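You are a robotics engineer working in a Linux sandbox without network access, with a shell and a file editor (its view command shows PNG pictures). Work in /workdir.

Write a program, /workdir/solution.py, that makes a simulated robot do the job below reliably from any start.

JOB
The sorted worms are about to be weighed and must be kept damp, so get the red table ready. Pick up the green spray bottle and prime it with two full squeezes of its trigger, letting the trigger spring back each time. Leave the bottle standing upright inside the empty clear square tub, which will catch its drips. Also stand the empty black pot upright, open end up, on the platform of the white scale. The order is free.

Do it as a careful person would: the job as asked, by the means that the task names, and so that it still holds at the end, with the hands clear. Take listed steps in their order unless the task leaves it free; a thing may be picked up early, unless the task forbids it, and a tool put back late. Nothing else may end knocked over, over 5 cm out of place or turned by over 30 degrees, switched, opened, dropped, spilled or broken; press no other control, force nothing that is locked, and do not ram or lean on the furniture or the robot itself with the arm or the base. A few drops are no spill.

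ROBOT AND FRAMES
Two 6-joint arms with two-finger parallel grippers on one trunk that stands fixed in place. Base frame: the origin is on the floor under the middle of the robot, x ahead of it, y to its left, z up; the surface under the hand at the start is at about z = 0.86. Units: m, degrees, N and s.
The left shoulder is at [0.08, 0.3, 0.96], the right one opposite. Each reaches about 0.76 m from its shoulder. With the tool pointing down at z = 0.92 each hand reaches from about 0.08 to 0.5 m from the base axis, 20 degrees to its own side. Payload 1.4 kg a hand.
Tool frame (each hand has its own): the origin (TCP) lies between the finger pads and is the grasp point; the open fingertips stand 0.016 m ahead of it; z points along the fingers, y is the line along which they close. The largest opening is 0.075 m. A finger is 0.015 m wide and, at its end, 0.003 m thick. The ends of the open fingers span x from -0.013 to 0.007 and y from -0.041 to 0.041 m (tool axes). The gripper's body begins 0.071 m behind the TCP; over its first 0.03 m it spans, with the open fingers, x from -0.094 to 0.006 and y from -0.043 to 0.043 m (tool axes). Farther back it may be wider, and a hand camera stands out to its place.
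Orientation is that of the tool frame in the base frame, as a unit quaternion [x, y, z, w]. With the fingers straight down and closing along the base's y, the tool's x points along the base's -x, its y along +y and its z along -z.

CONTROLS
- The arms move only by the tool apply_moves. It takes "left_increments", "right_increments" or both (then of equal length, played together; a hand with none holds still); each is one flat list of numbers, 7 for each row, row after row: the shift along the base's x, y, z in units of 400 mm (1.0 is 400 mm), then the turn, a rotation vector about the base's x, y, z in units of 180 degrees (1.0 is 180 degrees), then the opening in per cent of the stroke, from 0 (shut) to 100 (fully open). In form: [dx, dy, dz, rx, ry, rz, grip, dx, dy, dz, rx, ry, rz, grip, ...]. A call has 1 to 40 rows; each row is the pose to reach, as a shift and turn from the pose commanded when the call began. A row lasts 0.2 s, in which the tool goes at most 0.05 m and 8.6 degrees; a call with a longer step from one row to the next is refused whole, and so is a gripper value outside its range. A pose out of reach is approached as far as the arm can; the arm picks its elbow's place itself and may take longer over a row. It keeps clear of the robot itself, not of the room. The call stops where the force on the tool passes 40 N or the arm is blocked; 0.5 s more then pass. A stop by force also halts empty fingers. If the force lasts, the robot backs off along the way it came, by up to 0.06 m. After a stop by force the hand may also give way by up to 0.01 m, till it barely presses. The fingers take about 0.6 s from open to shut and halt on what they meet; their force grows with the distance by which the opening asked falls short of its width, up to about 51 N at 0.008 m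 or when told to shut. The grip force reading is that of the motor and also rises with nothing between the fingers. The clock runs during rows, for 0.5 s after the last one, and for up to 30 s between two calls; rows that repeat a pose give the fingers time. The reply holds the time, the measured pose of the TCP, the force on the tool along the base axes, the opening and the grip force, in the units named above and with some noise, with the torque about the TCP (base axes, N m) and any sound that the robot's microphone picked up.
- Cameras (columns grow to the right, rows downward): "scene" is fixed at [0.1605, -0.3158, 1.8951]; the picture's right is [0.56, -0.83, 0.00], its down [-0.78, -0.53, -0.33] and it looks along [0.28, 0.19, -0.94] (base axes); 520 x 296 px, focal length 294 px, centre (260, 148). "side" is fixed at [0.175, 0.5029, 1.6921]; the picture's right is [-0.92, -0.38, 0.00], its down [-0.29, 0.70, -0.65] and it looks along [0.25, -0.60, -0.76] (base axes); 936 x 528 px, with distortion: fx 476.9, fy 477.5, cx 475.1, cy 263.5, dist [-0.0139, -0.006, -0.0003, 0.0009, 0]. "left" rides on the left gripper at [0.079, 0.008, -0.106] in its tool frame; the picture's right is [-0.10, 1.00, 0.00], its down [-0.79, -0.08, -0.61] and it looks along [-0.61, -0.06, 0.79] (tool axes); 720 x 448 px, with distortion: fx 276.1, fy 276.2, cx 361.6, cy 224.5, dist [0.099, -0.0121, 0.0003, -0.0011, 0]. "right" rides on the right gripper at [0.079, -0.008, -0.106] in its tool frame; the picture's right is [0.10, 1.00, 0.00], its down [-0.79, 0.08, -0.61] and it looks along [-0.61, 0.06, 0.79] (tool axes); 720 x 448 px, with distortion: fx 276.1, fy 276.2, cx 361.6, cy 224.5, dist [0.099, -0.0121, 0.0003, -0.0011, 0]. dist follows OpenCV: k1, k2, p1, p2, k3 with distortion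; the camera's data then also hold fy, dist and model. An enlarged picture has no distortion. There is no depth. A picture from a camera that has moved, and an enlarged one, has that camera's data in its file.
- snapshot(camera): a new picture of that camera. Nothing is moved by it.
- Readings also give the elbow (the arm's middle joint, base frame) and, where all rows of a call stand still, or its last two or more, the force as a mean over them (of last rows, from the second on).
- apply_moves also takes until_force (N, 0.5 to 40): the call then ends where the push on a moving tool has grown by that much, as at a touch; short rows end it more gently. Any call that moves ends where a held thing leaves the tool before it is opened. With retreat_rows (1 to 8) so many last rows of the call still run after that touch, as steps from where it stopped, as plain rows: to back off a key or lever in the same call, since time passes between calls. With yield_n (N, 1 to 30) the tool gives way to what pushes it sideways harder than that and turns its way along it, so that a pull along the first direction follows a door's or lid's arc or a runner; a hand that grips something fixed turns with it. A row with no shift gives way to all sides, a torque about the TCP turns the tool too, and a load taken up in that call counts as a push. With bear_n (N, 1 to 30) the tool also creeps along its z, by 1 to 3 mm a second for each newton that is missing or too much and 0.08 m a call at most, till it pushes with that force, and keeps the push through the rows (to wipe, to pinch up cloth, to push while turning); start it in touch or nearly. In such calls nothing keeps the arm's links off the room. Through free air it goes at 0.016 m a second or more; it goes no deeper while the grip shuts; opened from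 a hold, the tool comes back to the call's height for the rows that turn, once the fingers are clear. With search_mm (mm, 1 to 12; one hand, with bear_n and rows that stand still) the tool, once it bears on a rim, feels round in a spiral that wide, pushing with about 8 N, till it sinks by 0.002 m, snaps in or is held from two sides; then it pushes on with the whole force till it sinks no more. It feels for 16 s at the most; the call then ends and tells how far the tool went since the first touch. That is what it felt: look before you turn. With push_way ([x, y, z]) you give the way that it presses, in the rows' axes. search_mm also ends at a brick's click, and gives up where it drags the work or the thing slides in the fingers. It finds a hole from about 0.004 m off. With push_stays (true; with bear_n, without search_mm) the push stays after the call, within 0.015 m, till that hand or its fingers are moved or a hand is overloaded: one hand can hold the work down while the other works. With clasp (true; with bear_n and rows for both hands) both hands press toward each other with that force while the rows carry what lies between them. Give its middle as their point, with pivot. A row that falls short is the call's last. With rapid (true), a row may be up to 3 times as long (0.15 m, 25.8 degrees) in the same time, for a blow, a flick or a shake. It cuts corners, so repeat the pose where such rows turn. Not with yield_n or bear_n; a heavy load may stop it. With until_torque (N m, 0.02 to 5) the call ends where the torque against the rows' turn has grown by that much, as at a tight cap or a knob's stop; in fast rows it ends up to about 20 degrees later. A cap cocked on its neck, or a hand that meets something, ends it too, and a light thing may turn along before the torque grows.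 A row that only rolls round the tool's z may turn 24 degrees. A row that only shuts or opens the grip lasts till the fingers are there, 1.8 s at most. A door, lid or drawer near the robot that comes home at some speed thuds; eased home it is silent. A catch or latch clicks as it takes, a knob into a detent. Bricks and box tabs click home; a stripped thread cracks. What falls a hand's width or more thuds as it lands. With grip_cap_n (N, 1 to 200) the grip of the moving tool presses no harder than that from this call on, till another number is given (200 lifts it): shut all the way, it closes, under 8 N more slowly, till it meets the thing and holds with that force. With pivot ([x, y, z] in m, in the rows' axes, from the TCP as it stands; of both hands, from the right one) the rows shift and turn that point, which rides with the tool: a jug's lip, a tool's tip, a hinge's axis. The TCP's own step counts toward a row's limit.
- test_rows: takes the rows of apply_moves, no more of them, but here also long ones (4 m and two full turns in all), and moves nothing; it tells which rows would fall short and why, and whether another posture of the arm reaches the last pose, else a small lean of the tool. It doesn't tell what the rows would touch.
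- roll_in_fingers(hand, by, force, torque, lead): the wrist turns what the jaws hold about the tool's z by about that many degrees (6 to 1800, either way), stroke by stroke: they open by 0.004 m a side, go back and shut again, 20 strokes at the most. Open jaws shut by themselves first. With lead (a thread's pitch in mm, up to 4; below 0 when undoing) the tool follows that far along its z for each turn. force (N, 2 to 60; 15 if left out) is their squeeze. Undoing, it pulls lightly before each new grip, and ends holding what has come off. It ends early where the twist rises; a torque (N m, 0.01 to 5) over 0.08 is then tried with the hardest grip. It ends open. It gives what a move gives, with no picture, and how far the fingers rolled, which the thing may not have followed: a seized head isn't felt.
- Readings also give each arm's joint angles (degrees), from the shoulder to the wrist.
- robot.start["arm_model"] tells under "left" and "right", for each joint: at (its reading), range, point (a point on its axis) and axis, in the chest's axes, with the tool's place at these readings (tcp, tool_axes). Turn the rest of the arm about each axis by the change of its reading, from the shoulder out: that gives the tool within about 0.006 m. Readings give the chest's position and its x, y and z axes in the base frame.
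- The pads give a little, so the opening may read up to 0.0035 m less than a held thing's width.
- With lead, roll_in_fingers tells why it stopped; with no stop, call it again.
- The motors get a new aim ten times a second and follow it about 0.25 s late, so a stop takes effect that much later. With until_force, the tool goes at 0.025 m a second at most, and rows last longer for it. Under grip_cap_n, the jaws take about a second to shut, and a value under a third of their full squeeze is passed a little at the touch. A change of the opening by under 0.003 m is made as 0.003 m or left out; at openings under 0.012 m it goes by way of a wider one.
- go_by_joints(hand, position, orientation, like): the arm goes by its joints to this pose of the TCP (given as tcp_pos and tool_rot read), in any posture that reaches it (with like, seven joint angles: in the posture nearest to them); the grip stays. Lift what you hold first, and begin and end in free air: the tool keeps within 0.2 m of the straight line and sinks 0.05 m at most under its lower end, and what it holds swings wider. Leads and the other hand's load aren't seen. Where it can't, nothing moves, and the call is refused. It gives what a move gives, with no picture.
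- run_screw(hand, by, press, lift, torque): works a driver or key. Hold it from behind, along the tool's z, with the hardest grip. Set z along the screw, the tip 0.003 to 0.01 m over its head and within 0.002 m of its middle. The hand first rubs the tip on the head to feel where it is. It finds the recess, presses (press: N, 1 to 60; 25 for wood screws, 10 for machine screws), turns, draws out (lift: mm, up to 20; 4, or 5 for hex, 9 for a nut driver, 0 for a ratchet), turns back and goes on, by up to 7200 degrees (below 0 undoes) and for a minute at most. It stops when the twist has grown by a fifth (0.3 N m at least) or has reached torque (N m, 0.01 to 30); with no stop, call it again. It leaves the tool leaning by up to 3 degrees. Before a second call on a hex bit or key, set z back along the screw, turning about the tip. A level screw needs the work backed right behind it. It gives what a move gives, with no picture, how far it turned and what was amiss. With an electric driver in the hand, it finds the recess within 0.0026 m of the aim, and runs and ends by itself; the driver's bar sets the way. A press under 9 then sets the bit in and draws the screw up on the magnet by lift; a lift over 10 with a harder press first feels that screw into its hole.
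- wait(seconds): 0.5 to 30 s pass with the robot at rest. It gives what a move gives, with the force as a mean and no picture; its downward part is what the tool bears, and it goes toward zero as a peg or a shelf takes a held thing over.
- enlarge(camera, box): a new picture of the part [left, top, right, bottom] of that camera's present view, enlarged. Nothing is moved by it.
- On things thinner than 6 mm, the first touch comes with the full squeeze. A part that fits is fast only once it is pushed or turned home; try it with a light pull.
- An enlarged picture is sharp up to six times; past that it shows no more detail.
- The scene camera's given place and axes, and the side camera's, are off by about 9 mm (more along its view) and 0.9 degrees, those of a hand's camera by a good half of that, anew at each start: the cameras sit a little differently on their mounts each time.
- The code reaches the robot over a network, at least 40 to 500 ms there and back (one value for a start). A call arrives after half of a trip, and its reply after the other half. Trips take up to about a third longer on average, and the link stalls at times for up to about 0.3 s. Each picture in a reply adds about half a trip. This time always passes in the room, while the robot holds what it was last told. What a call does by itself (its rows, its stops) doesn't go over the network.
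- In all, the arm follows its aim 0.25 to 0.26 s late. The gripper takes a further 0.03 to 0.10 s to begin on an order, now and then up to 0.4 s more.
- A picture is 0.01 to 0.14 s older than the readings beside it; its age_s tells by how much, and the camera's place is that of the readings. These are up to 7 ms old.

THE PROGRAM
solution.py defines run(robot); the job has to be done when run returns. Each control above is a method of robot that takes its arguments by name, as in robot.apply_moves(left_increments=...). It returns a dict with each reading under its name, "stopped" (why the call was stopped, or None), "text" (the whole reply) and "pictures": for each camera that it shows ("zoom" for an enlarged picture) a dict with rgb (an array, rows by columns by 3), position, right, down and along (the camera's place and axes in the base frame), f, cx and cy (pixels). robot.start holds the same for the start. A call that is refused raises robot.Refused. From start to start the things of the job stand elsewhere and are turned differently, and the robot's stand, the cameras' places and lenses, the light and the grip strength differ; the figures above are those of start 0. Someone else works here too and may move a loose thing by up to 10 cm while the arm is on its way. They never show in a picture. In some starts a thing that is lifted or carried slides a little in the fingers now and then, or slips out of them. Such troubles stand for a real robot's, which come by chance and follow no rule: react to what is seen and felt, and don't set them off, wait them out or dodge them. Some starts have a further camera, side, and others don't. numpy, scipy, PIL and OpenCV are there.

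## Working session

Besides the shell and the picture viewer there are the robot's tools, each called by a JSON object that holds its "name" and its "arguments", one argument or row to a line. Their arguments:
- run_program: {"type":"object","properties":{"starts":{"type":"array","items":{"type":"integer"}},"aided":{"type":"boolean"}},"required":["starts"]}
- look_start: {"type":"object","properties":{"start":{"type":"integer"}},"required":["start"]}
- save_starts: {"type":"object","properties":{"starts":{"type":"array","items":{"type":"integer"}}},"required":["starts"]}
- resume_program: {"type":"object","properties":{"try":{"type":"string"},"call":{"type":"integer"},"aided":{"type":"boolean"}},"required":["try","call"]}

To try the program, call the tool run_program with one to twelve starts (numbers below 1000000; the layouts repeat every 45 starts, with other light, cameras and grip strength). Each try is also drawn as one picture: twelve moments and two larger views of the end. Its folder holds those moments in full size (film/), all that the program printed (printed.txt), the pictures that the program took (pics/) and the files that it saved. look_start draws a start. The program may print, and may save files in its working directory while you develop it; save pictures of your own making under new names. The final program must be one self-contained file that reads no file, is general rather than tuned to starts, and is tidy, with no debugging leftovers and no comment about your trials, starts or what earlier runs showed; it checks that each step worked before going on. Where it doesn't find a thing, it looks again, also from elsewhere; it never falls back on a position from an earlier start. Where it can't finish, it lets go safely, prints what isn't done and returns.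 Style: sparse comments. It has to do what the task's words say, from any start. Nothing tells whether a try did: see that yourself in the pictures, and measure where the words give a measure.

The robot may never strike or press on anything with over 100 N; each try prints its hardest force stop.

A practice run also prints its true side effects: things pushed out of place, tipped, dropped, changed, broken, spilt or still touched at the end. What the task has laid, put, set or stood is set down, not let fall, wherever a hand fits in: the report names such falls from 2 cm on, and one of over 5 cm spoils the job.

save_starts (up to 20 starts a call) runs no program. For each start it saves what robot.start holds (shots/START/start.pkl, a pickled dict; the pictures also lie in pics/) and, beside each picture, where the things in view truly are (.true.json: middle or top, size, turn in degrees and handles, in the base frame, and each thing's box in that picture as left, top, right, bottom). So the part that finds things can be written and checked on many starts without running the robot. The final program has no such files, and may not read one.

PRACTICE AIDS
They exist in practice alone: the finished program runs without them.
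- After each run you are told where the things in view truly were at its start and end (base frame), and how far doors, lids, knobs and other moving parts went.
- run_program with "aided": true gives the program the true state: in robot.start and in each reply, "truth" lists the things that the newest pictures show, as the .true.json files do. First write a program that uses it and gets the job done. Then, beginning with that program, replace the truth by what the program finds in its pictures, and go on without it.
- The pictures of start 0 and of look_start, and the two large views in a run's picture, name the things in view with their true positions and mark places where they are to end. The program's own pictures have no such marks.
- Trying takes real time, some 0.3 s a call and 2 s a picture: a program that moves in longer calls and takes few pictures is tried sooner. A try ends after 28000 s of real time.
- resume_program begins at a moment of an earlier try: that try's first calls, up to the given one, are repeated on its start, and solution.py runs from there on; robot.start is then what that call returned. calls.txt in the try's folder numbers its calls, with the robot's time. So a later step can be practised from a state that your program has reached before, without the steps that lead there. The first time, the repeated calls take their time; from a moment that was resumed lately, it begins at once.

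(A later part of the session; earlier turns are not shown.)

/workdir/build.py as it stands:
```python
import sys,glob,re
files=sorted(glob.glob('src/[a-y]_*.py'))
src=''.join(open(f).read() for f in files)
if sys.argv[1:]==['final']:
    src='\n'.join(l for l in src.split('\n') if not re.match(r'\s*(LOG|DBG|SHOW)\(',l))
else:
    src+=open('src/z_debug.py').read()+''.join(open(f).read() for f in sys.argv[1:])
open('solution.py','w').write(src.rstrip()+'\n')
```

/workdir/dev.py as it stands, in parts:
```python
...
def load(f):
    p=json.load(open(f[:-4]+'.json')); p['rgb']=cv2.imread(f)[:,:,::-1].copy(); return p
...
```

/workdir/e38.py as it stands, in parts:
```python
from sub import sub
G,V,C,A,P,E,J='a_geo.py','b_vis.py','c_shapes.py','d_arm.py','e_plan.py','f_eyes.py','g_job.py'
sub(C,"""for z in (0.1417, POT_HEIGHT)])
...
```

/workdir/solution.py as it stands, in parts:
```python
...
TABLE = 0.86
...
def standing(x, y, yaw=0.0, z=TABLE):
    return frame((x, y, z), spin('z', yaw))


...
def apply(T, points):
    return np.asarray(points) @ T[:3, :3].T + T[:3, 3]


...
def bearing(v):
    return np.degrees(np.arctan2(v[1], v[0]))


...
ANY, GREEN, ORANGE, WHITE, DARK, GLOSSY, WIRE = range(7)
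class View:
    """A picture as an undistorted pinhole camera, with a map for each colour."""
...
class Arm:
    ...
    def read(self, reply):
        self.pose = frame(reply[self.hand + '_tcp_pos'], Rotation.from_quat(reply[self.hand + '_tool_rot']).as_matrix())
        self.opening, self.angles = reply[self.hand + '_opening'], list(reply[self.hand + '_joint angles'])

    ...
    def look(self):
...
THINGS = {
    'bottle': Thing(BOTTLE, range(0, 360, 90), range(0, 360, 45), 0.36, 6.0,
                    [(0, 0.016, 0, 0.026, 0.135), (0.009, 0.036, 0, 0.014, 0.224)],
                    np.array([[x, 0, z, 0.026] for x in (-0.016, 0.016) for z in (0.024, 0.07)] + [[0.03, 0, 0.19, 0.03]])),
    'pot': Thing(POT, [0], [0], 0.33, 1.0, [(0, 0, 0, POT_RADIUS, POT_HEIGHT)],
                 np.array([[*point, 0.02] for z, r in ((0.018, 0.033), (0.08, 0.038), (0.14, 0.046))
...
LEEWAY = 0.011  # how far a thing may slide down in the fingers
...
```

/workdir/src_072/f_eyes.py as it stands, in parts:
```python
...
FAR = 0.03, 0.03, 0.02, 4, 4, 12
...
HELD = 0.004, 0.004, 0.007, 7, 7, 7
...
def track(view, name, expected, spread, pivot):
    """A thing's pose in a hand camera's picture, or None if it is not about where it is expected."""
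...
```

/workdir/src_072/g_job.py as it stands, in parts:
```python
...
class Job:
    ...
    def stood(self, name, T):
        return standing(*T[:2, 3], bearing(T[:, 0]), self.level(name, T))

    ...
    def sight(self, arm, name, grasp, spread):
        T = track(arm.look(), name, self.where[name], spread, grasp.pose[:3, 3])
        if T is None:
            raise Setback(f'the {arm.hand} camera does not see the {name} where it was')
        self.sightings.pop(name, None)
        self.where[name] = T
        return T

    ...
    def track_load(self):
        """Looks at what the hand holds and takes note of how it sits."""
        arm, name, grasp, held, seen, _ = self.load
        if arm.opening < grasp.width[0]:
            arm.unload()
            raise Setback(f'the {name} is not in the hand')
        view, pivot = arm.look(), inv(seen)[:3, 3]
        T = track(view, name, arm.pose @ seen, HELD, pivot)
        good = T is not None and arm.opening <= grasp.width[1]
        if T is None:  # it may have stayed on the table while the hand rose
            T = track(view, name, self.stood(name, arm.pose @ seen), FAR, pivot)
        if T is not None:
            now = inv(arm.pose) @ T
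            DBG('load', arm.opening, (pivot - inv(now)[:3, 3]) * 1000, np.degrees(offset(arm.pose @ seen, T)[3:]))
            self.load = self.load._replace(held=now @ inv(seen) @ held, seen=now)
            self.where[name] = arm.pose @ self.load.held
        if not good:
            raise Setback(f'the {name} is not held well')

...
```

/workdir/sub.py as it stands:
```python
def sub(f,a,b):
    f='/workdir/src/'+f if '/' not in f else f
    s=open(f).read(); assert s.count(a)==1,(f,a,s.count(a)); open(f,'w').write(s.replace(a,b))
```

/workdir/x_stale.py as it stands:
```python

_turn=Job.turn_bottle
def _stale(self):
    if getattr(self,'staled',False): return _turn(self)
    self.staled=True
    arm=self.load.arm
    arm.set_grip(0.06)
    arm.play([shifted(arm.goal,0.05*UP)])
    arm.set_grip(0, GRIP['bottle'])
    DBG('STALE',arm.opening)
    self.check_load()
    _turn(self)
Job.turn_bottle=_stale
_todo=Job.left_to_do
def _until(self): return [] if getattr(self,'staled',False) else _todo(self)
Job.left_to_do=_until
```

```bash
cd /workdir && cat src/f_eyes.py; cat src/e_plan.py
```

```text
# ---------------------------------------------------------------- finding things

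WORKSPACE = (0.25, -0.65), (0.95, 0.75)
FAR = 0.03, 0.03, 0.02, 4, 4, 12
NEAR = 0.01, 0.01, 0.008, 2, 2, 6
CLOSE = 0.004, 0.004, 0.004, 1.5, 1.5, 4
HELD = 0.004, 0.004, 0.007, 7, 7, 7
Sighting = namedtuple('Sighting', 'pose match lookout')


def track(view, name, expected, spread, pivot):
    """A thing's pose in a hand camera's picture, or None if it is not about where it is expected."""
    close, centre = spread in (CLOSE, HELD), apply(expected, pivot)
    shape = BOTTLE if name == 'bottle' else POT_CLOSE if close else POT_NEAR
    shifts = grid(0.006 * round(spread[0] / 0.003), 0.006, 0.006 * (np.arange(-2, 3) if spread is HELD else np.arange(-5, 6)))
    guesses = []
    for lean in grid(14 * (spread is HELD), 7):
        T = about(centre, from_rotvec(np.radians(lean))) @ expected
        scores = scan(shape, view, T, shifts, 0.008)
        guesses += [(scores[index], shifted(T, shifts[index])) for index in np.argsort(-scores)[:300]]
    starts = [expected]
    for _, T in sorted(guesses, key=first, reverse=True)[:300]:
        if len(starts) < 5 and all(norm(offset(T, other)[:3]) > 0.012 for other in starts):
            starts.append(T)
    T, match = best_fit(shape, [view], starts, spread, 0.008, expected, pivot)
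    for _ in range(3):
        if name == 'bottle':
            around = [turned(T, a) for a in (0, -15, 15)]
        else:
            around = [shifted(T, shift) for shift in grid(0.014, 0.014, (-0.008, 0, 0.008))]
        before, (T, match) = match, max((T, match), best_fit(shape, [view], around, spread, 0.005, expected, pivot), key=second)
        if match < before + 0.02:
            break
    SHOW('track', view, name, T, match, expected, spread, pivot)
    return T if match > THINGS[name].match * (0.65 if close else 0.8) else None


class Lookout:
    """A camera that overlooks the table. Its error shows as a shift, which a thing at a hand reveals."""

    def __init__(self, robot, camera):
        self.robot, self.camera, self.shift, self.lasting, self.last = robot, camera, np.zeros(3), [], {}
        self.view = View(robot.start['pictures'][camera])
        self.doubt, lean, self.range = {'scene': (0.024, 1, 3), 'side': (0.015, 1, 3)}.get(camera, (0.04, 5, 0.75))
        self.on_table, self.in_detail = (0.02, 0.02, 0.003, lean - 0.7, lean - 0.7, 20), (0.02, 0.02, 0.012, lean, lean, 20)

    def refresh(self):
        self.view = View(self.robot.snapshot(camera=self.camera)['pictures'][self.camera])

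    def masked(self, view, covers):
        return view.without([(points - self.shift, margin) for points, margin in covers])

    def candidates(self, name, low, high, z, covers=()):
        thing, view = THINGS[name], self.masked(self.view, covers)
        fits = [best_fit(thing.shape, [view], [turned(T, a) for a in thing.turns], self.on_table, 0.012)
                for T in likely_places(thing.shape, view, low, high, z, thing.yaws, 5)
                if norm(offset(view.pose, T)[:3]) < self.range]
        return sorted((item for item in fits if item[1] > 0.7 * thing.match), key=second, reverse=True)

    def enlarged(self, point, radius):
        middle, half = self.view.project(point), radius / self.view.pixel(point)
        box = np.clip([middle - half, middle + half], 0, self.view.size).astype(int)
        if (box[1] - box[0]).min() < 16:
            return self.view
        return View(self.robot.enlarge(camera=self.camera, box=box.ravel().tolist())['pictures']['zoom'])

    def inspect(self, name, T, covers):
        """A closer look at a thing that seems to stand at T."""
        thing = THINGS[name]
        view = self.masked(self.enlarged(apply(T, thing.shape.middle), thing.shape.radius + 0.04), covers)
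        seen, match = best_fit(thing.shape, [view], [turned(T, a) for a in thing.turns], self.in_detail, 0.012)
        SHOW(self.camera, view, name, seen, match, T)
        return on_level(view, thing.shape, seen, T[2, 3]), match

    def find(self, name, covers, near=None, z=TABLE, steady=False):
        """A sighting of a thing, sought near a pose or else on the whole table; None if it is not seen.

        A half hidden thing fits in many ways, so with steady the last sighting stands unless another is clearly better.
        """
        area = WORKSPACE if near is None else [near[:2, 3] - self.shift[:2] + side * 0.175 for side in (-1, 1)]
        best, candidates = Sighting(None, THINGS[name].match, self), self.candidates(name, *area, z, covers)[:3]
        if steady and self.unmoved(name, covers) > max([best.match] + [rough - 0.15 for _, rough in candidates]):
            DBG('steady', self.camera, name, [round(float(r), 2) for _, r in candidates])
            return self.last[name]
        for T, rough in candidates:
            if rough > best.match - 0.05 or best.pose is None:
                best = max(best, Sighting(*self.inspect(name, T, covers), self), key=second)
                if best.match > THINGS[name].match + 0.15:
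                    break
        return None if best.pose is None else best

    def align(self, name, T, lasting):
        """Learns the shift from a thing whose pose a hand knows; one learnt from a load holds only for that load."""
        thing = THINGS[name]
        guess, shifts = shifted(T, -self.shift), grid(0.07, 0.007)
        guess = shifted(guess, shifts[scan(thing.shape, self.view, guess, shifts, 0.007).argmax()])
        view = self.enlarged(apply(guess, thing.shape.middle), thing.shape.radius + 0.04)
        starts = [shifted(guess, shift) for shift in grid(0.01, 0.01)]
        seen, match = best_fit(thing.shape, [view], starts, (0.02, 0.02, 0.012, 3, 3, 6), 0.012, guess)
        SHOW(self.camera + ' align', view, name, seen, match, guess)
        if match > 0.85 * thing.match:
            ray = seen[:3, 3] - view.pose[:3, 3]
            self.shift = T[:3, 3] - seen[:3, 3] - ray * (T[2, 3] - seen[2, 3]) / ray[2]
            self.doubt = 0.004 * norm(ray) / abs(ray[2]) / match
            if lasting:
                self.lasting.append([*self.shift, self.doubt])
            DBG('align', self.camera, name, match, self.shift * 1000)

    def realign(self):
        if self.lasting:
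            usual = np.median(self.lasting, axis=0)
            self.shift, self.doubt = usual[:3], usual[3]

    def unmoved(self, name, covers):
        """How well the picture shows a thing where this camera last saw it."""
        if name not in self.last:
            return 0.0
        T = self.last[name].pose
        seen, match = fit(THINGS[name].shape, [self.masked(self.view, covers)], T, self.on_table, 0.012)
        SHOW(self.camera + ' unmoved', self.view, name, seen, match, T)
        return match * (apart(seen, T) < 0.012)

    def confirms(self, name, covers):
        self.refresh()
        return self.unmoved(name, covers) > THINGS[name].match


def agreed(sightings):
    """One pose from the sightings of a thing: their mean where they agree, else the best match."""
    poses = [shifted(pose, lookout.shift) for pose, _, lookout in sightings]
    lead = poses[np.argmax([sighting.match for sighting in sightings])]
    weights = [(apart(T, lead) < 0.08) / sighting.lookout.doubt ** 2 for T, sighting in zip(poses, sightings)]
    return frame(np.average([T[:3, 3] for T in poses], axis=0, weights=weights), lead[:3, :3])


# ---------------------------------------------------------------- planning

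# yaws and turns: the headings tried in a search and in a fit; match: the least that counts as seen;
# blocks (x, half x, half y, rounding, height) stand for it as an obstacle, balls when it is carried.
Thing = namedtuple('Thing', 'shape yaws turns match weight blocks balls')
THINGS = {
    'bottle': Thing(BOTTLE, range(0, 360, 90), range(0, 360, 45), 0.36, 6.0,
                    [(0, 0.016, 0, 0.026, 0.135), (0.009, 0.036, 0, 0.014, 0.224)],
                    np.array([[x, 0, z, 0.026] for x in (-0.016, 0.016) for z in (0.024, 0.07)] + [[0.03, 0, 0.19, 0.03]])),
    'pot': Thing(POT, [0], [0], 0.33, 1.0, [(0, 0, 0, POT_RADIUS, POT_HEIGHT)],
                 np.array([[*point, 0.02] for z, r in ((0.018, 0.033), (0.08, 0.038), (0.14, 0.046))
                           for point in ring(z, r, count=8)])),
    'scale': Thing(SCALE, range(0, 90, 10), range(0, 360, 90), 0.45, None, [(0, 0.105, 0.096, 0, 0.03)], NO_BALLS),
    'tub': Thing(TUB, range(0, 90, 10), [0], 0.4, None, [(0, 0.064, 0.064, 0.032, TUB_HEIGHT)], NO_BALLS),
    'fallen pot': Thing(FALLEN_POT, range(0, 360, 20), (0, 180), 0.42, None, [], NO_BALLS)}
NAMES = 'bottle', 'pot', 'scale', 'tub'
GRIP = {'bottle': FULL_GRIP, 'pot': 20}
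LEEWAY = 0.011  # how far a thing may slide down in the fingers

# pose: the tool in the thing's frame; near and far: (back, up) of the places to look from; width: the opening when it holds.
Grasp = namedtuple('Grasp', 'pose opening cost near far width')


def head_grasps(angle):
    """The bottle's head by its sides, from behind (0) or from the front (180)."""
    for pitch, cost in ((15, 0), (25, 0.2), (6, 0.5)) if angle == 0 else ((15, 0.3), (25, 0.2), (5, 0.5)):
        pose = frame((0.002 if angle == 0 else 0.01, 0, 0.205), pointing(angle, pitch))
        yield Grasp(pose, STROKE, cost, (0.08, 0.005), (0.17, 0.02), (0.015, 0.03))


def tail_grasps():
    """The back end of the head, for a bottle at the limit of reach."""
    for pitch in (5, -5):
        yield Grasp(frame((-0.02, 0, 0.205), pointing(0, pitch)), STROKE, 2.0, (0.07, 0.005), (0.15, 0.02), (0.015, 0.03))


def neck_grasps(angle):
    """The bottle's neck, with the fingers passing the trigger and the head's tail; at full reach, with their tips."""
    side = abs(angle)
    opening = STROKE if side > 140 or side < 50 else 0.052 if side < 95 else 0.042
    aside = np.sign(angle) * {110: 0.003, 120: 0.003, 130: 0.003, 150: -0.007, 160: -0.004}.get(side, 0)
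    for pitch, short, cost in ((0, 0.005, 0.7 + 0.4 * (10 < side < 70)), (-9, 0.005, 0.8), (-3, 0.013, 4), (-9, 0.014, 4)):
        pose = frame((0, 0, 0.143), pointing(angle, pitch)) @ frame((0, aside, -short))
        cost += {110: 0.5, 120: 1.2, 130: 2.5, 140: np.inf, 150: 3.0, 160: 0.8}.get(side, 0)
        yield Grasp(pose, opening, cost, (0.08, 0), (0.17, 0.04), (0.018, 0.037))


def rim_grasps(pitch, ahead, depth, roll, cost):
    """The pot's rim, one finger inside; the hand is rolled so that the outer one backs the wall under the lip."""
    for angle, side in itertools.product(range(0, 360, 15), (-1, 1)):
        tip = frame((ahead, side * 0.053, POT_HEIGHT - depth), spin('x', -roll * side) @ pointing(0, pitch))
        pose = frame(R=spin('z', angle)) @ tip @ frame((-0.006, 0, -0.016))
        yield Grasp(pose, 0.05, cost, (0.022, depth + 0.03), (0.09, depth + 0.05), (0.0015, 0.026))


def pinch_grasps():
    """One finger before the trigger and one behind the collar; the width is that with the trigger pressed home."""
    for pitch, cost in ((-6, 0), (0, 0.1)):
        yield Grasp(frame((0.015, 0.006, 0.152), pointing(-90, pitch)), STROKE, cost, (0.085, 0), (0.1, 0), (0.043, 0.054))


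ANGLES = range(-170, 181, 10)
HOLDS, NECKS = list(head_grasps(0)), {angle: list(neck_grasps(angle)) for angle in ANGLES}
RIMS = (45, 0.014, 0.036, 16, 0), (32, 0.02, 0.031, 18, 0.1), (22, 0.024, 0.026, 24, 0.4), (16, 0.024, 0.022, 10, 1.0)
GRASPS = {'bottle': sum(NECKS.values(), [*HOLDS, *head_grasps(180), *tail_grasps()]),
          'pot': [grasp for rim in RIMS for grasp in rim_grasps(*rim)]}


def on_side(T):
    return T[2, 2] < 0.5


def stand_off(T, grasp, by=None):
    """The tool pose T of a grasp, drawn back and up; for a thing on its side, up is along its axis."""
    thing, (back, up) = T @ inv(grasp.pose), by or grasp.near
    axis = thing[:3, 2] if on_side(thing) else UP
    away = np.cross(axis, T[:3, 1])
    return shifted(T, back * away / norm(away) + up * axis)


def obstacles(where, *but):
    return [(T @ frame((x, 0, 0)), *size) for name, T in where.items() if name not in but for x, *size in THINGS[name].blocks]


def strain(arm, T, grasp, blocks):
    """The cost of taking or leaving a thing with the tool at T: infinite where that is out of reach or too tight."""
    if abs(wrap(heading_of(T) - bearing(T[:3, 3] - arm.base))) > 75 or arm.room(T) < 2:
        return np.inf
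    before = stand_off(T, grasp)
    room, gap = arm.room(T, before), min(arm.gap(P, blocks) for P in (T, before))
    if gap < 0.03:
        gap = min(gap, arm.gap(moved(T, offset(T, before) / 2), blocks))
    if room < 2 or gap < -0.006:
        return np.inf
    missed = sum(apart(T, miss) < 0.03 and norm(offset(T, miss)[3:]) < 0.25 for miss in arm.misses)
    return 3 * ramp(room, 20, 2) ** 2 + 3 * ramp(gap, 0.045, 0.008) ** 2 + 30 * ramp(gap, 0.007, -0.006) + 1.5 * missed


def ways_to_take(arms, where, name, grasps):
    """(cost, arm, grasp) for each possible grasp, cheapest first."""
    blocks = obstacles(where, name)
    ways = [(grasp.cost + strain(arm, where[name] @ grasp.pose, grasp, blocks), arm, grasp) for arm in arms for grasp in grasps]
    return sorted((way for way in ways if way[0] < np.inf), key=first)


def nearest_grasp(arms, T, grasps):
    """The arm and grasp that come closest to reaching a thing."""
    return min(itertools.product(arms, grasps), key=lambda way: norm(apply(T @ way[1].pose, -way[0].tool) - way[0].base))


def best_place(arm, name, grasp, held, where, targets, sliding, limit=np.inf):
    """The cheapest of the (cost, target) given, for a thing that lies at held in the tool frame; sliding is preferred."""
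    options, tool, blocks, thing = [], inv(held), obstacles(where, name), THINGS[name]
    for cost, target in targets:
        if cost >= limit or len(options) >= 40 and cost > sorted(cost for cost, _ in options)[11]:
            break
        cost += strain(arm, target @ tool, grasp, blocks)
        if cost < limit:
            options.append((cost, target))
    lifts = [(cost + arm.burden(T @ tool, thing.weight) + 5 * sliding, T) for cost, T in options]
    best = min([(limit, None)] + lifts, key=first)
    for cost, target in by_cost(options)[:12 * sliding]:
        if cost < best[0] and arm.route(where[name] @ tool, target @ tool, blocks, placed(held, thing.balls), level=True):
            return cost, target
    return best


def best_transfer(arms, where, name, targets, sliding):
    """The cheapest (cost, arm, grasp) that brings a thing to one of the targets."""
    best = np.inf, None, None
    for cost, arm, grasp in ways_to_take(arms, where, name, GRASPS[name]):
        more, target = best_place(arm, name, grasp, inv(grasp.pose), where, targets, sliding, best[0] - cost)
        if target is not None:
            best = cost + more, arm, grasp
    return best


def by_cost(options):
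    return sorted(options, key=first)


def tub_targets(where):
    x, y = where['tub'][:2, 3]
    return [(0, standing(x, y, yaw, TABLE + TUB_FLOOR)) for yaw in range(-90, 91, 10)]


def platform_targets(where):
    """Poses for the pot; for a far scale it may be set on its near edge, leaning a little toward the robot."""
    targets = []
    for x, y, lean in itertools.product((0, -0.02, 0.02, -0.035, 0.035), (0, -0.008, 0.008), (0, 5, 10)):
        spot = apply(where['scale'], PLATFORM + [x, y, 0])
        cost, leaning = 100 * abs(y) + 40 * abs(x) + 0.2 * lean, about(spot - [0.049, 0, 0], spin('y', -lean))
        targets += [(cost, leaning @ standing(*spot[:2], yaw, spot[2])) for yaw in range(0, 360, 15)]
    return by_cost(targets)


def free_spots(where, name):
    """(cost, x, y) of places on the table with room for a thing, cheaper where it can slide straight there."""
    blocks, radius = obstacles(where, name), 0.042 if name == 'bottle' else POT_RADIUS
    here = where[name][:2, 3]
    spots = [(x, y) for x in np.arange(0.48, 0.76, 0.03) for y in np.arange(-0.42 if x < 0.64 else -0.33, 0.4, 0.03)]
    for spot in spots + [here]:
        gap = clearance(np.array([[*spot, TABLE, radius]]), blocks)
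        if gap > 0.012:
            way = clearance(np.array([[*point, TABLE, radius] for point in np.linspace(here, spot, 10)[1:]]), blocks)
            yield 2 * ramp(gap, 0.06, 0.012) ** 2 + 3 * ramp(way, 0.02, -0.03) + 2 * norm(here - spot), *spot


def turning_targets(right, where):
    """Places for the bottle, cheapest where the right hand can take its head from behind, at once or after more turns."""
    targets, blocks, neck, offs = [], obstacles(where, 'bottle'), NECKS[0][0], np.array(ANGLES)
    angle_costs = np.array([[NECKS[-wrap(off - heading)][0].cost for off in offs] for heading in offs])
    for cost, x, y in by_cost(free_spots(where, 'bottle'))[:140]:
        out = np.array([x, y]) - right.base[:2]
        poses = [standing(x, y, bearing(out) + off) for off in offs]
        ready = np.array([min(hold.cost + strain(right, T @ hold.pose, hold, blocks) for hold in HOLDS) for T in poses])
        rest = np.where(ready < 2, ready + (offs / 60) ** 2 + 3 * ramp(y, -0.24, -0.42),
                        14 + abs(offs) / 20 + 20 * max(norm(out) - 0.62, 0))
        sweep = np.array([strain(right, T @ neck.pose, neck, blocks) for T in poses])
        for _, i, j in itertools.product(range(2), *[np.flatnonzero(sweep < np.inf)] * 2):
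            turn = 3 + angle_costs[i] + sweep[i] + 2 * sweep[min(i, j):max(i, j) + 1].max()
            rest = np.minimum(rest, turn + np.roll(rest, i - j))
        targets += zip(cost + rest, poses)
    return by_cost(targets)


def priming_place(left, right, held, where):
    """(cost, pose, grasp): a place for the bottle low over a flat spot that both hands reach, and the left hand's pinch."""
    blocks, best, tool = obstacles(where, 'bottle'), (np.inf, None, None), inv(held)
    spots = [(cost, (x, y, TABLE)) for cost, x, y in free_spots(where, 'bottle')]
    if 'scale' in where:
        spots += [(4.5, apply(where['scale'], PLATFORM + [x, 0, 0])) for x in (0, -0.04, 0.04)]
    places = itertools.product(spots, (0.035, 0.06, 0.09, 0.12), range(-20, 101, 10), pinch_grasps())
    for cost, spot, lift, yaw, grasp in by_cost((cost + 20 * lift + grasp.cost, spot, lift, yaw, grasp)
                                                for (cost, spot), lift, yaw, grasp in places if norm(spot - left.base) < 0.78):
        if cost >= best[0]:
            break
        T = standing(*spot[:2], yaw, spot[2] + lift)
        hold, pinch = T @ tool, T @ grasp.pose
        before = stand_off(pinch, grasp, grasp.far)
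        cost += right.burden(hold, THINGS['bottle'].weight)
        room = cost < best[0] and min(right.room(hold), left.room(pinch, before))
        cost += 2 * ramp(room, 22, 5) ** 2 + 3 * ramp(left.joints(pinch)[0][2], 50, 25) ** 2
        if room > 5 and cost < best[0]:
            gap = min(right.gap(hold, blocks), left.gap(pinch, blocks), left.gap(before, blocks))
            cost += 4 * ramp(gap, 0.05, 0.015) ** 2
            if gap > 0.015 and cost < best[0]:
                best = cost, T, grasp
    return best
```

```bash
cd /workdir && cat sub.py && grep -n "track(" src/*.py && python3 - <<'E'
from sub import sub
sub('f_eyes.py','''    """A thing's pose in a hand camera's picture, or None if it is not about where it is expected."""''','''    """A thing's pose in a hand camera's picture and its match; the pose is None if it is not about where it is expected."""''')
sub('f_eyes.py','''    return T if match > THINGS[name].match * (0.65 if close else 0.8) else None''','''    return (T, match) if match > THINGS[name].match * (0.65 if close else 0.8) else (None, 0.0)''')
sub('g_job.py','''        T = track(arm.look(), name, self.where[name], spread, grasp.pose[:3, 3])''','''        T, _ = track(arm.look(), name, self.where[name], spread, grasp.pose[:3, 3])''')
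sub('g_job.py','''        T = track(view, name, arm.pose @ seen, HELD, pivot)
        good = T is not None and arm.opening <= grasp.width[1]
        if T is None:  # it may have stayed on the table while the hand rose
            T = track(view, name, self.stood(name, arm.pose @ seen), FAR, pivot)
''','''        T, match = track(view, name, arm.pose @ seen, HELD, pivot)
        good = T is not None and arm.opening <= grasp.width[1]
        if T is None or apply(inv(T), arm.pose[:3, 3])[2] > pivot[2] + LEEWAY:  # it may have slid down onto the table
            T, _ = max((T, match), track(view, name, self.stood(name, arm.pose @ seen), FAR, pivot), key=second)
''')
E
python3 build.py x_stale.py; cat > t3.py <<'E'
import pickle,sys,cv2,numpy as np,os
src=open('solution.py').read(); os.makedirs('/tmp/t3',exist_ok=True)
exec(src)
for f in ('073_start223/v016','073_start177/v017','073_start134/v016'):
    d=pickle.load(open('/workdir/runs/'+f+'.pkl','rb')); os.chdir('/tmp/t3')
    p=d['picture']; p['rgb']=cv2.imdecode(p['rgb'],1)
    v=View(p,d['pose']); v.maps[WHITE][:]=.7
    E=d['expected']
    track(v,'bottle',E,HELD,d['pivot']); track(v,'bottle',standing(*E[:2,3],bearing(E[:,0]),TABLE),FAR,d['pivot'])
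E
python3 t3.py
```

```text
def sub(f,a,b):
    f='/workdir/src/'+f if '/' not in f else f
    s=open(f).read(); assert s.count(a)==1,(f,a,s.count(a)); open(f,'w').write(s.replace(a,b))
src/f_eyes.py:12:def track(view, name, expected, spread, pivot):
src/g_job.py:103:        T = track(arm.look(), name, self.where[name], spread, grasp.pose[:3, 3])
src/g_job.py:199:        T = track(view, name, arm.pose @ seen, HELD, pivot)
src/g_job.py:202:            T = track(view, name, self.stood(name, arm.pose @ seen), FAR, pivot)
   #1 track bottle 0.28 (0.718,-0.092,0.898 y77 t13) d[ 22.7  24.2 -13.8]
   #2 track bottle 0.36 (0.707,-0.129,0.878 y60 t4) d[ 12.4 -13.   17.7]
   #3 track bottle 0.32 (0.677,-0.124,0.886 y115 t5) d[ 15.    4.9 -15.6]
   #4 track bottle 0.33 (0.677,-0.124,0.886 y115 t5) d[14.8  4.7 25.8]
   #5 track bottle 0.22 (0.673,-0.045,0.887 y-67 t13) d[ 5.9 26.1  0.7]
   #6 track bottle 0.42 (0.668,-0.072,0.853 y-69 t5) d[ 0.4 -0.6 -7.3]
```

```bash
cd /workdir && python3 build.py final && cp solution.py final_074.py && rm -rf src_074 && cp -r src src_074 && wc -l solution.py && awk 'length>128' solution.py | wc -l; grep -n "truth\|LOG\|DBG\|SHOW\|open(\|pickle" solution.py; python3 - <<'E'
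import ast,re
s=open('solution.py').read(); t=ast.parse(s)
names=[n.name for n in ast.walk(t) if isinstance(n,(ast.FunctionDef,ast.ClassDef))]
for n in t.body:
    if isinstance(n,ast.Assign):
        names+=[x.id for tt in n.targets for x in ast.walk(tt) if isinstance(x,ast.Name)]
print([n for n in names if len(re.findall(r'\b'+n+r'\b',s))<2])
E
python3 -m pyflakes solution.py 2>&1 | head
```

```text
1512 solution.py
0
['run']
python3.13: No module named pyflakes
```

{"name": "run_program", "arguments": {
  "starts": [225,227,228,229,232,233,234,235,236,237,238,239]
}}

```text
start 225: the program ran to its end; ended at 276 s after 182 calls; force stops 0; side effects: none; picture: runs/074_start225/film.png
truly, at the start (base frame, m): water mister middle [0.727, -0.163, 0.972], turned -95.0 degrees; water mister trigger middle [0.73, -0.132, 1.04], turned to -0.0 degrees (shut 0.0, open 20.0); weigh tub top [0.421, -0.44, 0.864], turned -55.0 degrees; black pot middle [0.512, 0.267, 0.936], turned -154.0 degrees; scale platform top [0.487, 0.019, 0.889], turned -61.0 degrees; clear weighing tub middle [0.421, -0.44, 0.899], turned -55.0 degrees; tare key middle [0.446, -0.097, 0.882], slid to -0.0 (shut 0.0, open 0.002); scale power key middle [0.367, 0.044, 0.882], slid to -0.0 (shut 0.0, open 0.002); scale middle [0.466, 0.007, 0.875], turned -61.0 degrees
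truly, at the end (base frame, m): water mister middle [0.431, -0.438, 0.976], turned -161.0 degrees; water mister trigger middle [0.46, -0.428, 1.044], turned to -0.0 degrees (shut 0.0, open 20.0); weigh tub top [0.422, -0.44, 0.864], turned -55.0 degrees; black pot middle [0.491, 0.012, 0.966], turned 169.0 degrees; scale platform top [0.487, 0.019, 0.889], turned -61.0 degrees; clear weighing tub middle [0.422, -0.44, 0.899], turned -55.0 degrees
truly, parts that move: water mister trigger turns from 0 (shut) to 20 (open) degrees: -0 at the start, -0 to 20 on the way, -0 at the end; tare key slides from 0 (shut) to 2 (open) mm: -0 at the start, -0 to -0 on the way, -0 at the end; scale power key slides from 0 (shut) to 2 (open) mm: -0 at the start, -0 to -0 on the way, -0 at the end; small lamp turns from -30 (shut) to 30 (open) degrees: 0 at the start, 0 to 0 on the way, 0 at the end; big lamp turns from -30 (shut) to 30 (open) degrees: -0 at the start, -0 to -0 on the way, -0 at the end
The job is done.

start 227: the program ran to its end; ended at 314 s after 196 calls; force stops 0; side effects: none; picture: runs/074_start227/film.png
truly, at the start (base frame, m): water mister middle [0.821, -0.161, 0.972], turned -67.0 degrees; water mister trigger middle [0.809, -0.133, 1.04], turned to -0.0 degrees (shut 0.0, open 20.0); weigh tub top [0.522, -0.243, 0.864], turned 109.0 degrees; black pot middle [0.439, 0.328, 0.936], turned -95.0 degrees; scale platform top [0.587, 0.07, 0.889], turned 22.0 degrees; scale middle [0.596, 0.047, 0.875], turned 22.0 degrees; clear weighing tub middle [0.522, -0.243, 0.899], turned 109.0 degrees; scale power key middle [0.547, -0.047, 0.882], slid to -0.0 (shut 0.0, open 0.002); tare key middle [0.697, 0.015, 0.882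], slid to -0.0 (shut 0.0, open 0.002)
truly, at the end (base frame, m): water mister middle [0.545, -0.25, 0.976], turned -142.0 degrees; water mister trigger middle [0.57, -0.231, 1.044], turned to -0.0 degrees (shut 0.0, open 20.0); weigh tub top [0.523, -0.243, 0.864], turned 109.0 degrees; black pot middle [0.594, 0.067, 0.966], turned -166.0 degrees
truly, parts that move: water mister trigger turns from 0 (shut) to 20 (open) degrees: -0 at the start, -0 to 20 on the way, -0 at the end; scale power key slides from 0 (shut) to 2 (open) mm: -0 at the start, -0 to -0 on the way, -0 at the end; tare key slides from 0 (shut) to 2 (open) mm: -0 at the start, -0 to -0 on the way, -0 at the end; small lamp turns from -30 (shut) to 30 (open) degrees: 0 at the start, 0 to 0 on the way, 0 at the end; small lamp knob turns from 0 (shut) to 90 (open) degrees: 90 at the start, 90 to 90 on the way, 90 at the end
The job is done.

start 228: the program ran to its end; ended at 462 s after 238 calls; force stops 0; side effects: none; picture: runs/074_start228/film.png
truly, at the start (base frame, m): water mister middle [0.744, -0.107, 0.972], turned 8.0 degrees; water mister trigger middle [0.713, -0.111, 1.04], turned to -0.0 degrees (shut 0.0, open 20.0); weigh tub top [0.462, -0.33, 0.864], turned -96.0 degrees; black pot middle [0.383, 0.167, 0.936], turned 9.0 degrees; scale platform top [0.652, 0.076, 0.889], turned 98.0 degrees; clear weighing tub middle [0.462, -0.33, 0.899], turned -96.0 degrees
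truly, at the end (base frame, m): water mister middle [0.465, -0.334, 0.976], turned -149.0 degrees; water mister trigger middle [0.491, -0.318, 1.044], turned to -0.0 degrees (shut 0.0, open 20.0); weigh tub top [0.463, -0.33, 0.864], turned -95.0 degrees; black pot middle [0.661, 0.078, 0.966], turned -45.0 degrees
truly, parts that move: water mister trigger turns from 0 (shut) to 20 (open) degrees: -0 at the start, -0 to 20 on the way, -0 at the end; scale power key slides from 0 (shut) to 2 (open) mm: -0 at the start, -0 to -0 on the way, -0 at the end; tare key slides from 0 (shut) to 2 (open) mm: -0 at the start, -0 to -0 on the way, -0 at the end; small lamp turns from -30 (shut) to 30 (open) degrees: 0 at the start, 0 to 0 on the way, 0 at the end
Setback: the bottle is not held well
The job is done.

start 229: the program ran to its end; ended at 314 s after 184 calls; force stops 0; side effects: none; picture: runs/074_start229/film.png
truly, at the start (base frame, m): water mister middle [0.624, -0.137, 0.972], turned 107.0 degrees; water mister trigger middle [0.633, -0.167, 1.04], turned to -0.0 degrees (shut 0.0, open 20.0); weigh tub top [0.571, -0.307, 0.864], turned 86.0 degrees; black pot middle [0.458, 0.278, 0.936], turned -85.0 degrees; scale platform top [0.698, 0.123, 0.889], turned -1.0 degrees; clear weighing tub middle [0.571, -0.307, 0.899], turned 86.0 degrees; scale power key middle [0.615, 0.033, 0.882], slid to -0.0 (shut 0.0, open 0.002); scale middle [0.698, 0.1, 0.875], turned -1.0 degrees
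truly, at the end (base frame, m): water mister middle [0.577, -0.299, 0.976], turned -129.0 degrees; water mister trigger middle [0.596, -0.275, 1.044], turned to -0.0 degrees (shut 0.0, open 20.0); black pot middle [0.705, 0.122, 0.966], turned -124.0 degrees
truly, parts that move: water mister trigger turns from 0 (shut) to 20 (open) degrees: -0 at the start, -0 to 20 on the way, -0 at the end; scale power key slides from 0 (shut) to 2 (open) mm: -0 at the start, -0 to -0 on the way, -0 at the end; tare key slides from 0 (shut) to 2 (open) mm: -0 at the start, -0 to -0 on the way, -0 at the end; small lamp turns from -30 (shut) to 30 (open) degrees: 0 at the start, 0 to 0 on the way, 0 at the end; small lamp knob turns from 0 (shut) to 90 (open) degrees: 90 at the start, 90 to 90 on the way, 90 at the end; big lamp turns from -30 (shut) to 30 (open) degrees: -0 at the start, -0 to -0 on the way, -0 at the end; big lamp knob turns from 0 (shut) to 90 (open) degrees: 90 at the start, 90 to 90 on the way, 90 at the end
The job is done.

start 232: the program ran to its end; ended at 385 s after 217 calls; force stops 0; side effects: mister tipped; mister was dropped, not set down; picture: runs/074_start232/film.png
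truly, at the start (base frame, m): water mister middle [0.571, -0.08, 0.972], turned 127.0 degrees; water mister trigger middle [0.589, -0.104, 1.04], turned to -0.0 degrees (shut 0.0, open 20.0); weigh tub top [0.374, -0.199, 0.864], turned -12.0 degrees; black pot middle [0.429, 0.246, 0.936], turned 49.0 degrees; scale platform top [0.628, 0.213, 0.889], turned 79.0 degrees; clear weighing tub middle [0.374, -0.199, 0.899], turned -12.0 degrees; scale middle [0.651, 0.209, 0.875], turned 79.0 degrees; tare key middle [0.734, 0.276, 0.882], slid to -0.0 (shut 0.0, open 0.002); scale power key middle [0.704, 0.117, 0.882], slid to -0.0 (shut 0.0, open 0.002)
truly, at the end (base frame, m): water mister middle [0.743, -0.11, 0.883], turned -127.0 degrees; water mister trigger middle [0.815, -0.125, 0.878], turned to -0.0 degrees (shut 0.0, open 20.0); weigh tub top [0.374, -0.199, 0.864], turned -12.0 degrees; black pot middle [0.633, 0.217, 0.966], turned 22.0 degrees; scale platform top [0.628, 0.213, 0.889], turned 79.0 degrees
truly, parts that move: water mister trigger turns from 0 (shut) to 20 (open) degrees: -0 at the start, -0 to 20 on the way, -0 at the end; tare key slides from 0 (shut) to 2 (open) mm: -0 at the start, -0 to -0 on the way, -0 at the end; scale power key slides from 0 (shut) to 2 (open) mm: -0 at the start, -0 to -0 on the way, -0 at the end; small lamp turns from -30 (shut) to 30 (open) degrees: 0 at the start, 0 to 0 on the way, 0 at the end; big lamp turns from -30 (shut) to 30 (open) degrees: -0 at the start, -0 to -0 on the way, -0 at the end
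Setback: stopped in row 7 (right hand): the held thing left the tool; the commanded pose is now the measured one
Not found: bottle
Not done: stand the bottle in the tub

start 233: the program ran to its end; ended at 277 s after 188 calls; force stops 0; side effects: none; picture: runs/074_start233/film.png
truly, at the start (base frame, m): water mister middle [0.816, -0.102, 0.972], turned 152.0 degrees; water mister trigger middle [0.843, -0.116, 1.04], turned to -0.0 degrees (shut 0.0, open 20.0); weigh tub top [0.555, -0.378, 0.864], turned 115.0 degrees; black pot middle [0.583, 0.282, 0.936], turned -131.0 degrees; scale platform top [0.553, -0.055, 0.889], turned -123.0 degrees; clear weighing tub middle [0.555, -0.378, 0.899], turned 115.0 degrees; tare key middle [0.432, -0.072, 0.882], slid to -0.0 (shut 0.0, open 0.002); scale power key middle [0.521, 0.064, 0.882], slid to -0.0 (shut 0.0, open 0.002); scale middle [0.533, -0.042, 0.875], turned -123.0 degrees
truly, at the end (base frame, m): water mister middle [0.579, -0.372, 0.976], turned -150.0 degrees; water mister trigger middle [0.605, -0.357, 1.044], turned to -0.0 degrees (shut 0.0, open 20.0); weigh tub top [0.555, -0.378, 0.864], turned 115.0 degrees; black pot middle [0.561, -0.063, 0.966], turned 153.0 degrees
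truly, parts that move: water mister trigger turns from 0 (shut) to 20 (open) degrees: -0 at the start, -0 to 20 on the way, -0 at the end; tare key slides from 0 (shut) to 2 (open) mm: -0 at the start, -0 to -0 on the way, -0 at the end; scale power key slides from 0 (shut) to 2 (open) mm: -0 at the start, -0 to -0 on the way, -0 at the end; small lamp turns from -30 (shut) to 30 (open) degrees: 0 at the start, 0 to 0 on the way, 0 at the end; small lamp knob turns from 0 (shut) to 90 (open) degrees: 90 at the start, 90 to 90 on the way, 90 at the end
The job is done.

start 234: the program ran to its end; ended at 281 s after 201 calls; force stops 0; side effects: none; picture: runs/074_start234/film.png
truly, at the start (base frame, m): water mister middle [0.7, 0.139, 0.972], turned -170.0 degrees; water mister trigger middle [0.731, 0.144, 1.04], turned to -0.0 degrees (shut 0.0, open 20.0); weigh tub top [0.377, -0.141, 0.864], turned 36.0 degrees; black pot middle [0.391, 0.546, 0.936], turned 175.0 degrees; scale platform top [0.621, 0.366, 0.889], turned 170.0 degrees; clear weighing tub middle [0.377, -0.141, 0.899], turned 36.0 degrees; tare key middle [0.557, 0.471, 0.882], slid to -0.0 (shut 0.0, open 0.002); scale middle [0.625, 0.389, 0.875], turned 170.0 degrees; scale power key middle [0.717, 0.443, 0.882], slid to -0.0 (shut 0.0, open 0.002)
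truly, at the end (base frame, m): water mister middle [0.375, -0.124, 0.976], turned -114.0 degrees; water mister trigger middle [0.387, -0.096, 1.044], turned to -0.0 degrees (shut 0.0, open 20.0); black pot middle [0.621, 0.37, 0.966], turned 157.0 degrees
truly, parts that move: water mister trigger turns from 0 (shut) to 20 (open) degrees: -0 at the start, -0 to 20 on the way, -0 at the end; tare key slides from 0 (shut) to 2 (open) mm: -0 at the start, -0 to -0 on the way, -0 at the end; scale power key slides from 0 (shut) to 2 (open) mm: -0 at the start, -0 to -0 on the way, -0 at the end; small lamp turns from -30 (shut) to 30 (open) degrees: 0 at the start, 0 to 0 on the way, 0 at the end; big lamp turns from -30 (shut) to 30 (open) degrees: -0 at the start, -0 to -0 on the way, -0 at the end
The job is done.

start 235: the program ran to its end; ended at 222 s after 148 calls; force stops 0; side effects: none; picture: runs/074_start235/film.png
truly, at the start (base frame, m): water mister middle [0.641, -0.054, 0.972], turned -101.0 degrees; water mister trigger middle [0.647, -0.024, 1.04], turned to -0.0 degrees (shut 0.0, open 20.0); weigh tub top [0.497, -0.251, 0.864], turned -66.0 degrees; black pot middle [0.491, 0.338, 0.936], turned 159.0 degrees; scale platform top [0.466, 0.079, 0.889], turned -126.0 degrees; scale power key middle [0.438, 0.198, 0.882], slid to -0.0 (shut 0.0, open 0.002); clear weighing tub middle [0.497, -0.251, 0.899], turned -66.0 degrees; tare key middle [0.344, 0.067, 0.882], slid to -0.0 (shut 0.0, open 0.002); scale middle [0.447, 0.093, 0.875], turned -126.0 degrees
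truly, at the end (base frame, m): water mister middle [0.507, -0.273, 0.976], turned 150.0 degrees; water mister trigger middle [0.533, -0.288, 1.044], turned to -0.0 degrees (shut 0.0, open 20.0); black pot middle [0.466, 0.077, 0.966], turned 147.0 degrees; scale platform top [0.466, 0.079, 0.889], turned -126.0 degrees
truly, parts that move: water mister trigger turns from 0 (shut) to 20 (open) degrees: -0 at the start, -0 to 20 on the way, -0 at the end; scale power key slides from 0 (shut) to 2 (open) mm: -0 at the start, -0 to -0 on the way, -0 at the end; tare key slides from 0 (shut) to 2 (open) mm: -0 at the start, -0 to -0 on the way, -0 at the end; small lamp turns from -30 (shut) to 30 (open) degrees: 0 at the start, 0 to 0 on the way, 0 at the end
The job is done.

start 236: the program ran to its end; ended at 324 s after 177 calls; force stops 0; side effects: none; picture: runs/074_start236/film.png
truly, at the start (base frame, m): water mister middle [0.563, -0.086, 0.972], turned 87.0 degrees; water mister trigger middle [0.561, -0.117, 1.04], turned to -0.0 degrees (shut 0.0, open 20.0); weigh tub top [0.46, -0.277, 0.864], turned -27.0 degrees; black pot middle [0.518, 0.409, 0.936], turned -170.0 degrees; scale platform top [0.595, 0.142, 0.889], turned 1.0 degrees; clear weighing tub middle [0.46, -0.277, 0.899], turned -27.0 degrees; scale power key middle [0.515, 0.049, 0.882], slid to -0.0 (shut 0.0, open 0.002); scale middle [0.595, 0.119, 0.875], turned 1.0 degrees
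truly, at the end (base frame, m): water mister middle [0.472, -0.257, 0.976], turned -130.0 degrees; water mister trigger middle [0.491, -0.233, 1.044], turned to -0.0 degrees (shut 0.0, open 20.0); black pot middle [0.595, 0.14, 0.966], turned 148.0 degrees; scale platform top [0.595, 0.142, 0.889], turned 1.0 degrees
truly, parts that move: water mister trigger turns from 0 (shut) to 20 (open) degrees: -0 at the start, -0 to 20 on the way, -0 at the end; scale power key slides from 0 (shut) to 2 (open) mm: -0 at the start, -0 to -0 on the way, -0 at the end; tare key slides from 0 (shut) to 2 (open) mm: -0 at the start, -0 to -0 on the way, -0 at the end; small lamp turns from -30 (shut) to 30 (open) degrees: 0 at the start, 0 to 0 on the way, 0 at the end; small lamp knob turns from 0 (shut) to 90 (open) degrees: 90 at the start, 90 to 90 on the way, 90 at the end
The job is done.

start 237: the program ran to its end; ended at 248 s after 142 calls; force stops 0; side effects: none; picture: runs/074_start237/film.png
truly, at the start (base frame, m): water mister middle [0.74, -0.225, 0.972], turned 173.0 degrees; water mister trigger middle [0.771, -0.229, 1.04], turned to -0.0 degrees (shut 0.0, open 20.0); weigh tub top [0.455, -0.407, 0.864], turned -31.0 degrees; black pot middle [0.447, 0.198, 0.936], turned -10.0 degrees; scale platform top [0.671, 0.046, 0.889], turned 67.0 degrees; clear weighing tub middle [0.455, -0.407, 0.899], turned -31.0 degrees; scale power key middle [0.724, -0.065, 0.882], slid to -0.0 (shut 0.0, open 0.002); scale middle [0.693, 0.036, 0.875], turned 67.0 degrees
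truly, at the end (base frame, m): water mister middle [0.463, -0.404, 0.976], turned -160.0 degrees; water mister trigger middle [0.492, -0.394, 1.044], turned to -0.0 degrees (shut 0.0, open 20.0); weigh tub top [0.456, -0.407, 0.864], turned -31.0 degrees; black pot middle [0.674, 0.049, 0.966], turned -43.0 degrees; scale platform top [0.671, 0.046, 0.889], turned 67.0 degrees
truly, parts that move: water mister trigger turns from 0 (shut) to 20 (open) degrees: -0 at the start, -0 to 20 on the way, -0 at the end; scale power key slides from 0 (shut) to 2 (open) mm: -0 at the start, -0 to -0 on the way, -0 at the end; tare key slides from 0 (shut) to 2 (open) mm: -0 at the start, -0 to -0 on the way, -0 at the end; small lamp turns from -30 (shut) to 30 (open) degrees: 0 at the start, 0 to 0 on the way, 0 at the end; small lamp knob turns from 0 (shut) to 90 (open) degrees: 90 at the start, 90 to 90 on the way, 90 at the end
The job is done.

start 238: the program ran to its end; ended at 713 s after 472 calls; force stops 0; side effects: none; picture: runs/074_start238/film.png
truly, at the start (base frame, m): water mister middle [0.674, -0.111, 0.972], turned 20.0 degrees; water mister trigger middle [0.645, -0.121, 1.04], turned to -0.0 degrees (shut 0.0, open 20.0); weigh tub top [0.476, -0.274, 0.864], turned 80.0 degrees; black pot middle [0.589, 0.328, 0.936], turned 27.0 degrees; scale platform top [0.537, 0.112, 0.889], turned 8.0 degrees; clear weighing tub middle [0.476, -0.274, 0.899], turned 80.0 degrees; scale middle [0.541, 0.089, 0.875], turned 8.0 degrees; scale power key middle [0.47, 0.01, 0.882], slid to -0.0 (shut 0.0, open 0.002); tare key middle [0.63, 0.032, 0.882], slid to -0.0 (shut 0.0, open 0.002)
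truly, at the end (base frame, m): water mister middle [0.481, -0.282, 0.976], turned -141.0 degrees; water mister trigger middle [0.505, -0.263, 1.044], turned to -0.0 degrees (shut 0.0, open 20.0); weigh tub top [0.477, -0.274, 0.864], turned 80.0 degrees; black pot middle [0.545, 0.115, 0.966], turned 2.0 degrees; scale platform top [0.537, 0.112, 0.889], turned 8.0 degrees
truly, parts that move: water mister trigger turns from 0 (shut) to 20 (open) degrees: -0 at the start, -0 to 20 on the way, -0 at the end; scale power key slides from 0 (shut) to 2 (open) mm: -0 at the start, -0 to -0 on the way, -0 at the end; tare key slides from 0 (shut) to 2 (open) mm: -0 at the start, -0 to -0 on the way, -0 at the end; small lamp turns from -30 (shut) to 30 (open) degrees: 0 at the start, 0 to 0 on the way, 0 at the end
Setback: the right hand does not get to its place on the bottle
Setback: the right hand does not get to its place on the bottle
Setback: stopped in row 9 (right hand): the held thing left the tool; the commanded pose is now the measured one
The job is done.

start 239: the program ran to its end; ended at 283 s after 216 calls; force stops 0; side effects: none; picture: runs/074_start239/film.png
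truly, at the start (base frame, m): water mister middle [0.64, -0.11, 0.972], turned 169.0 degrees; water mister trigger middle [0.67, -0.115, 1.04], turned to -0.0 degrees (shut 0.0, open 20.0); weigh tub top [0.432, -0.303, 0.864], turned 69.0 degrees; black pot middle [0.336, 0.209, 0.936], turned 7.0 degrees; scale platform top [0.643, 0.096, 0.889], turned -22.0 degrees; clear weighing tub middle [0.432, -0.303, 0.899], turned 69.0 degrees; scale power key middle [0.533, 0.041, 0.882], slid to -0.0 (shut 0.0, open 0.002); scale middle [0.634, 0.073, 0.875], turned -22.0 degrees
truly, at the end (base frame, m): water mister middle [0.43, -0.284, 0.976], turned -149.0 degrees; water mister trigger middle [0.457, -0.269, 1.044], turned to -0.0 degrees (shut 0.0, open 20.0); weigh tub top [0.433, -0.303, 0.864], turned 69.0 degrees; black pot middle [0.645, 0.089, 0.966], turned -68.0 degrees
truly, parts that move: water mister trigger turns from 0 (shut) to 20 (open) degrees: -0 at the start, -0 to 20 on the way, -0 at the end; scale power key slides from 0 (shut) to 2 (open) mm: -0 at the start, -0 to -0 on the way, -0 at the end; small lamp turns from -30 (shut) to 30 (open) degrees: 0 at the start, 0 to 0 on the way, 0 at the end; tare key slides from 0 (shut) to 2 (open) mm: -0 at the start, -0 to -0 on the way, -0 at the end; small lamp knob turns from 0 (shut) to 90 (open) degrees: 90 at the start, 90 to 90 on the way, 90 at the end
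The job is done.
```

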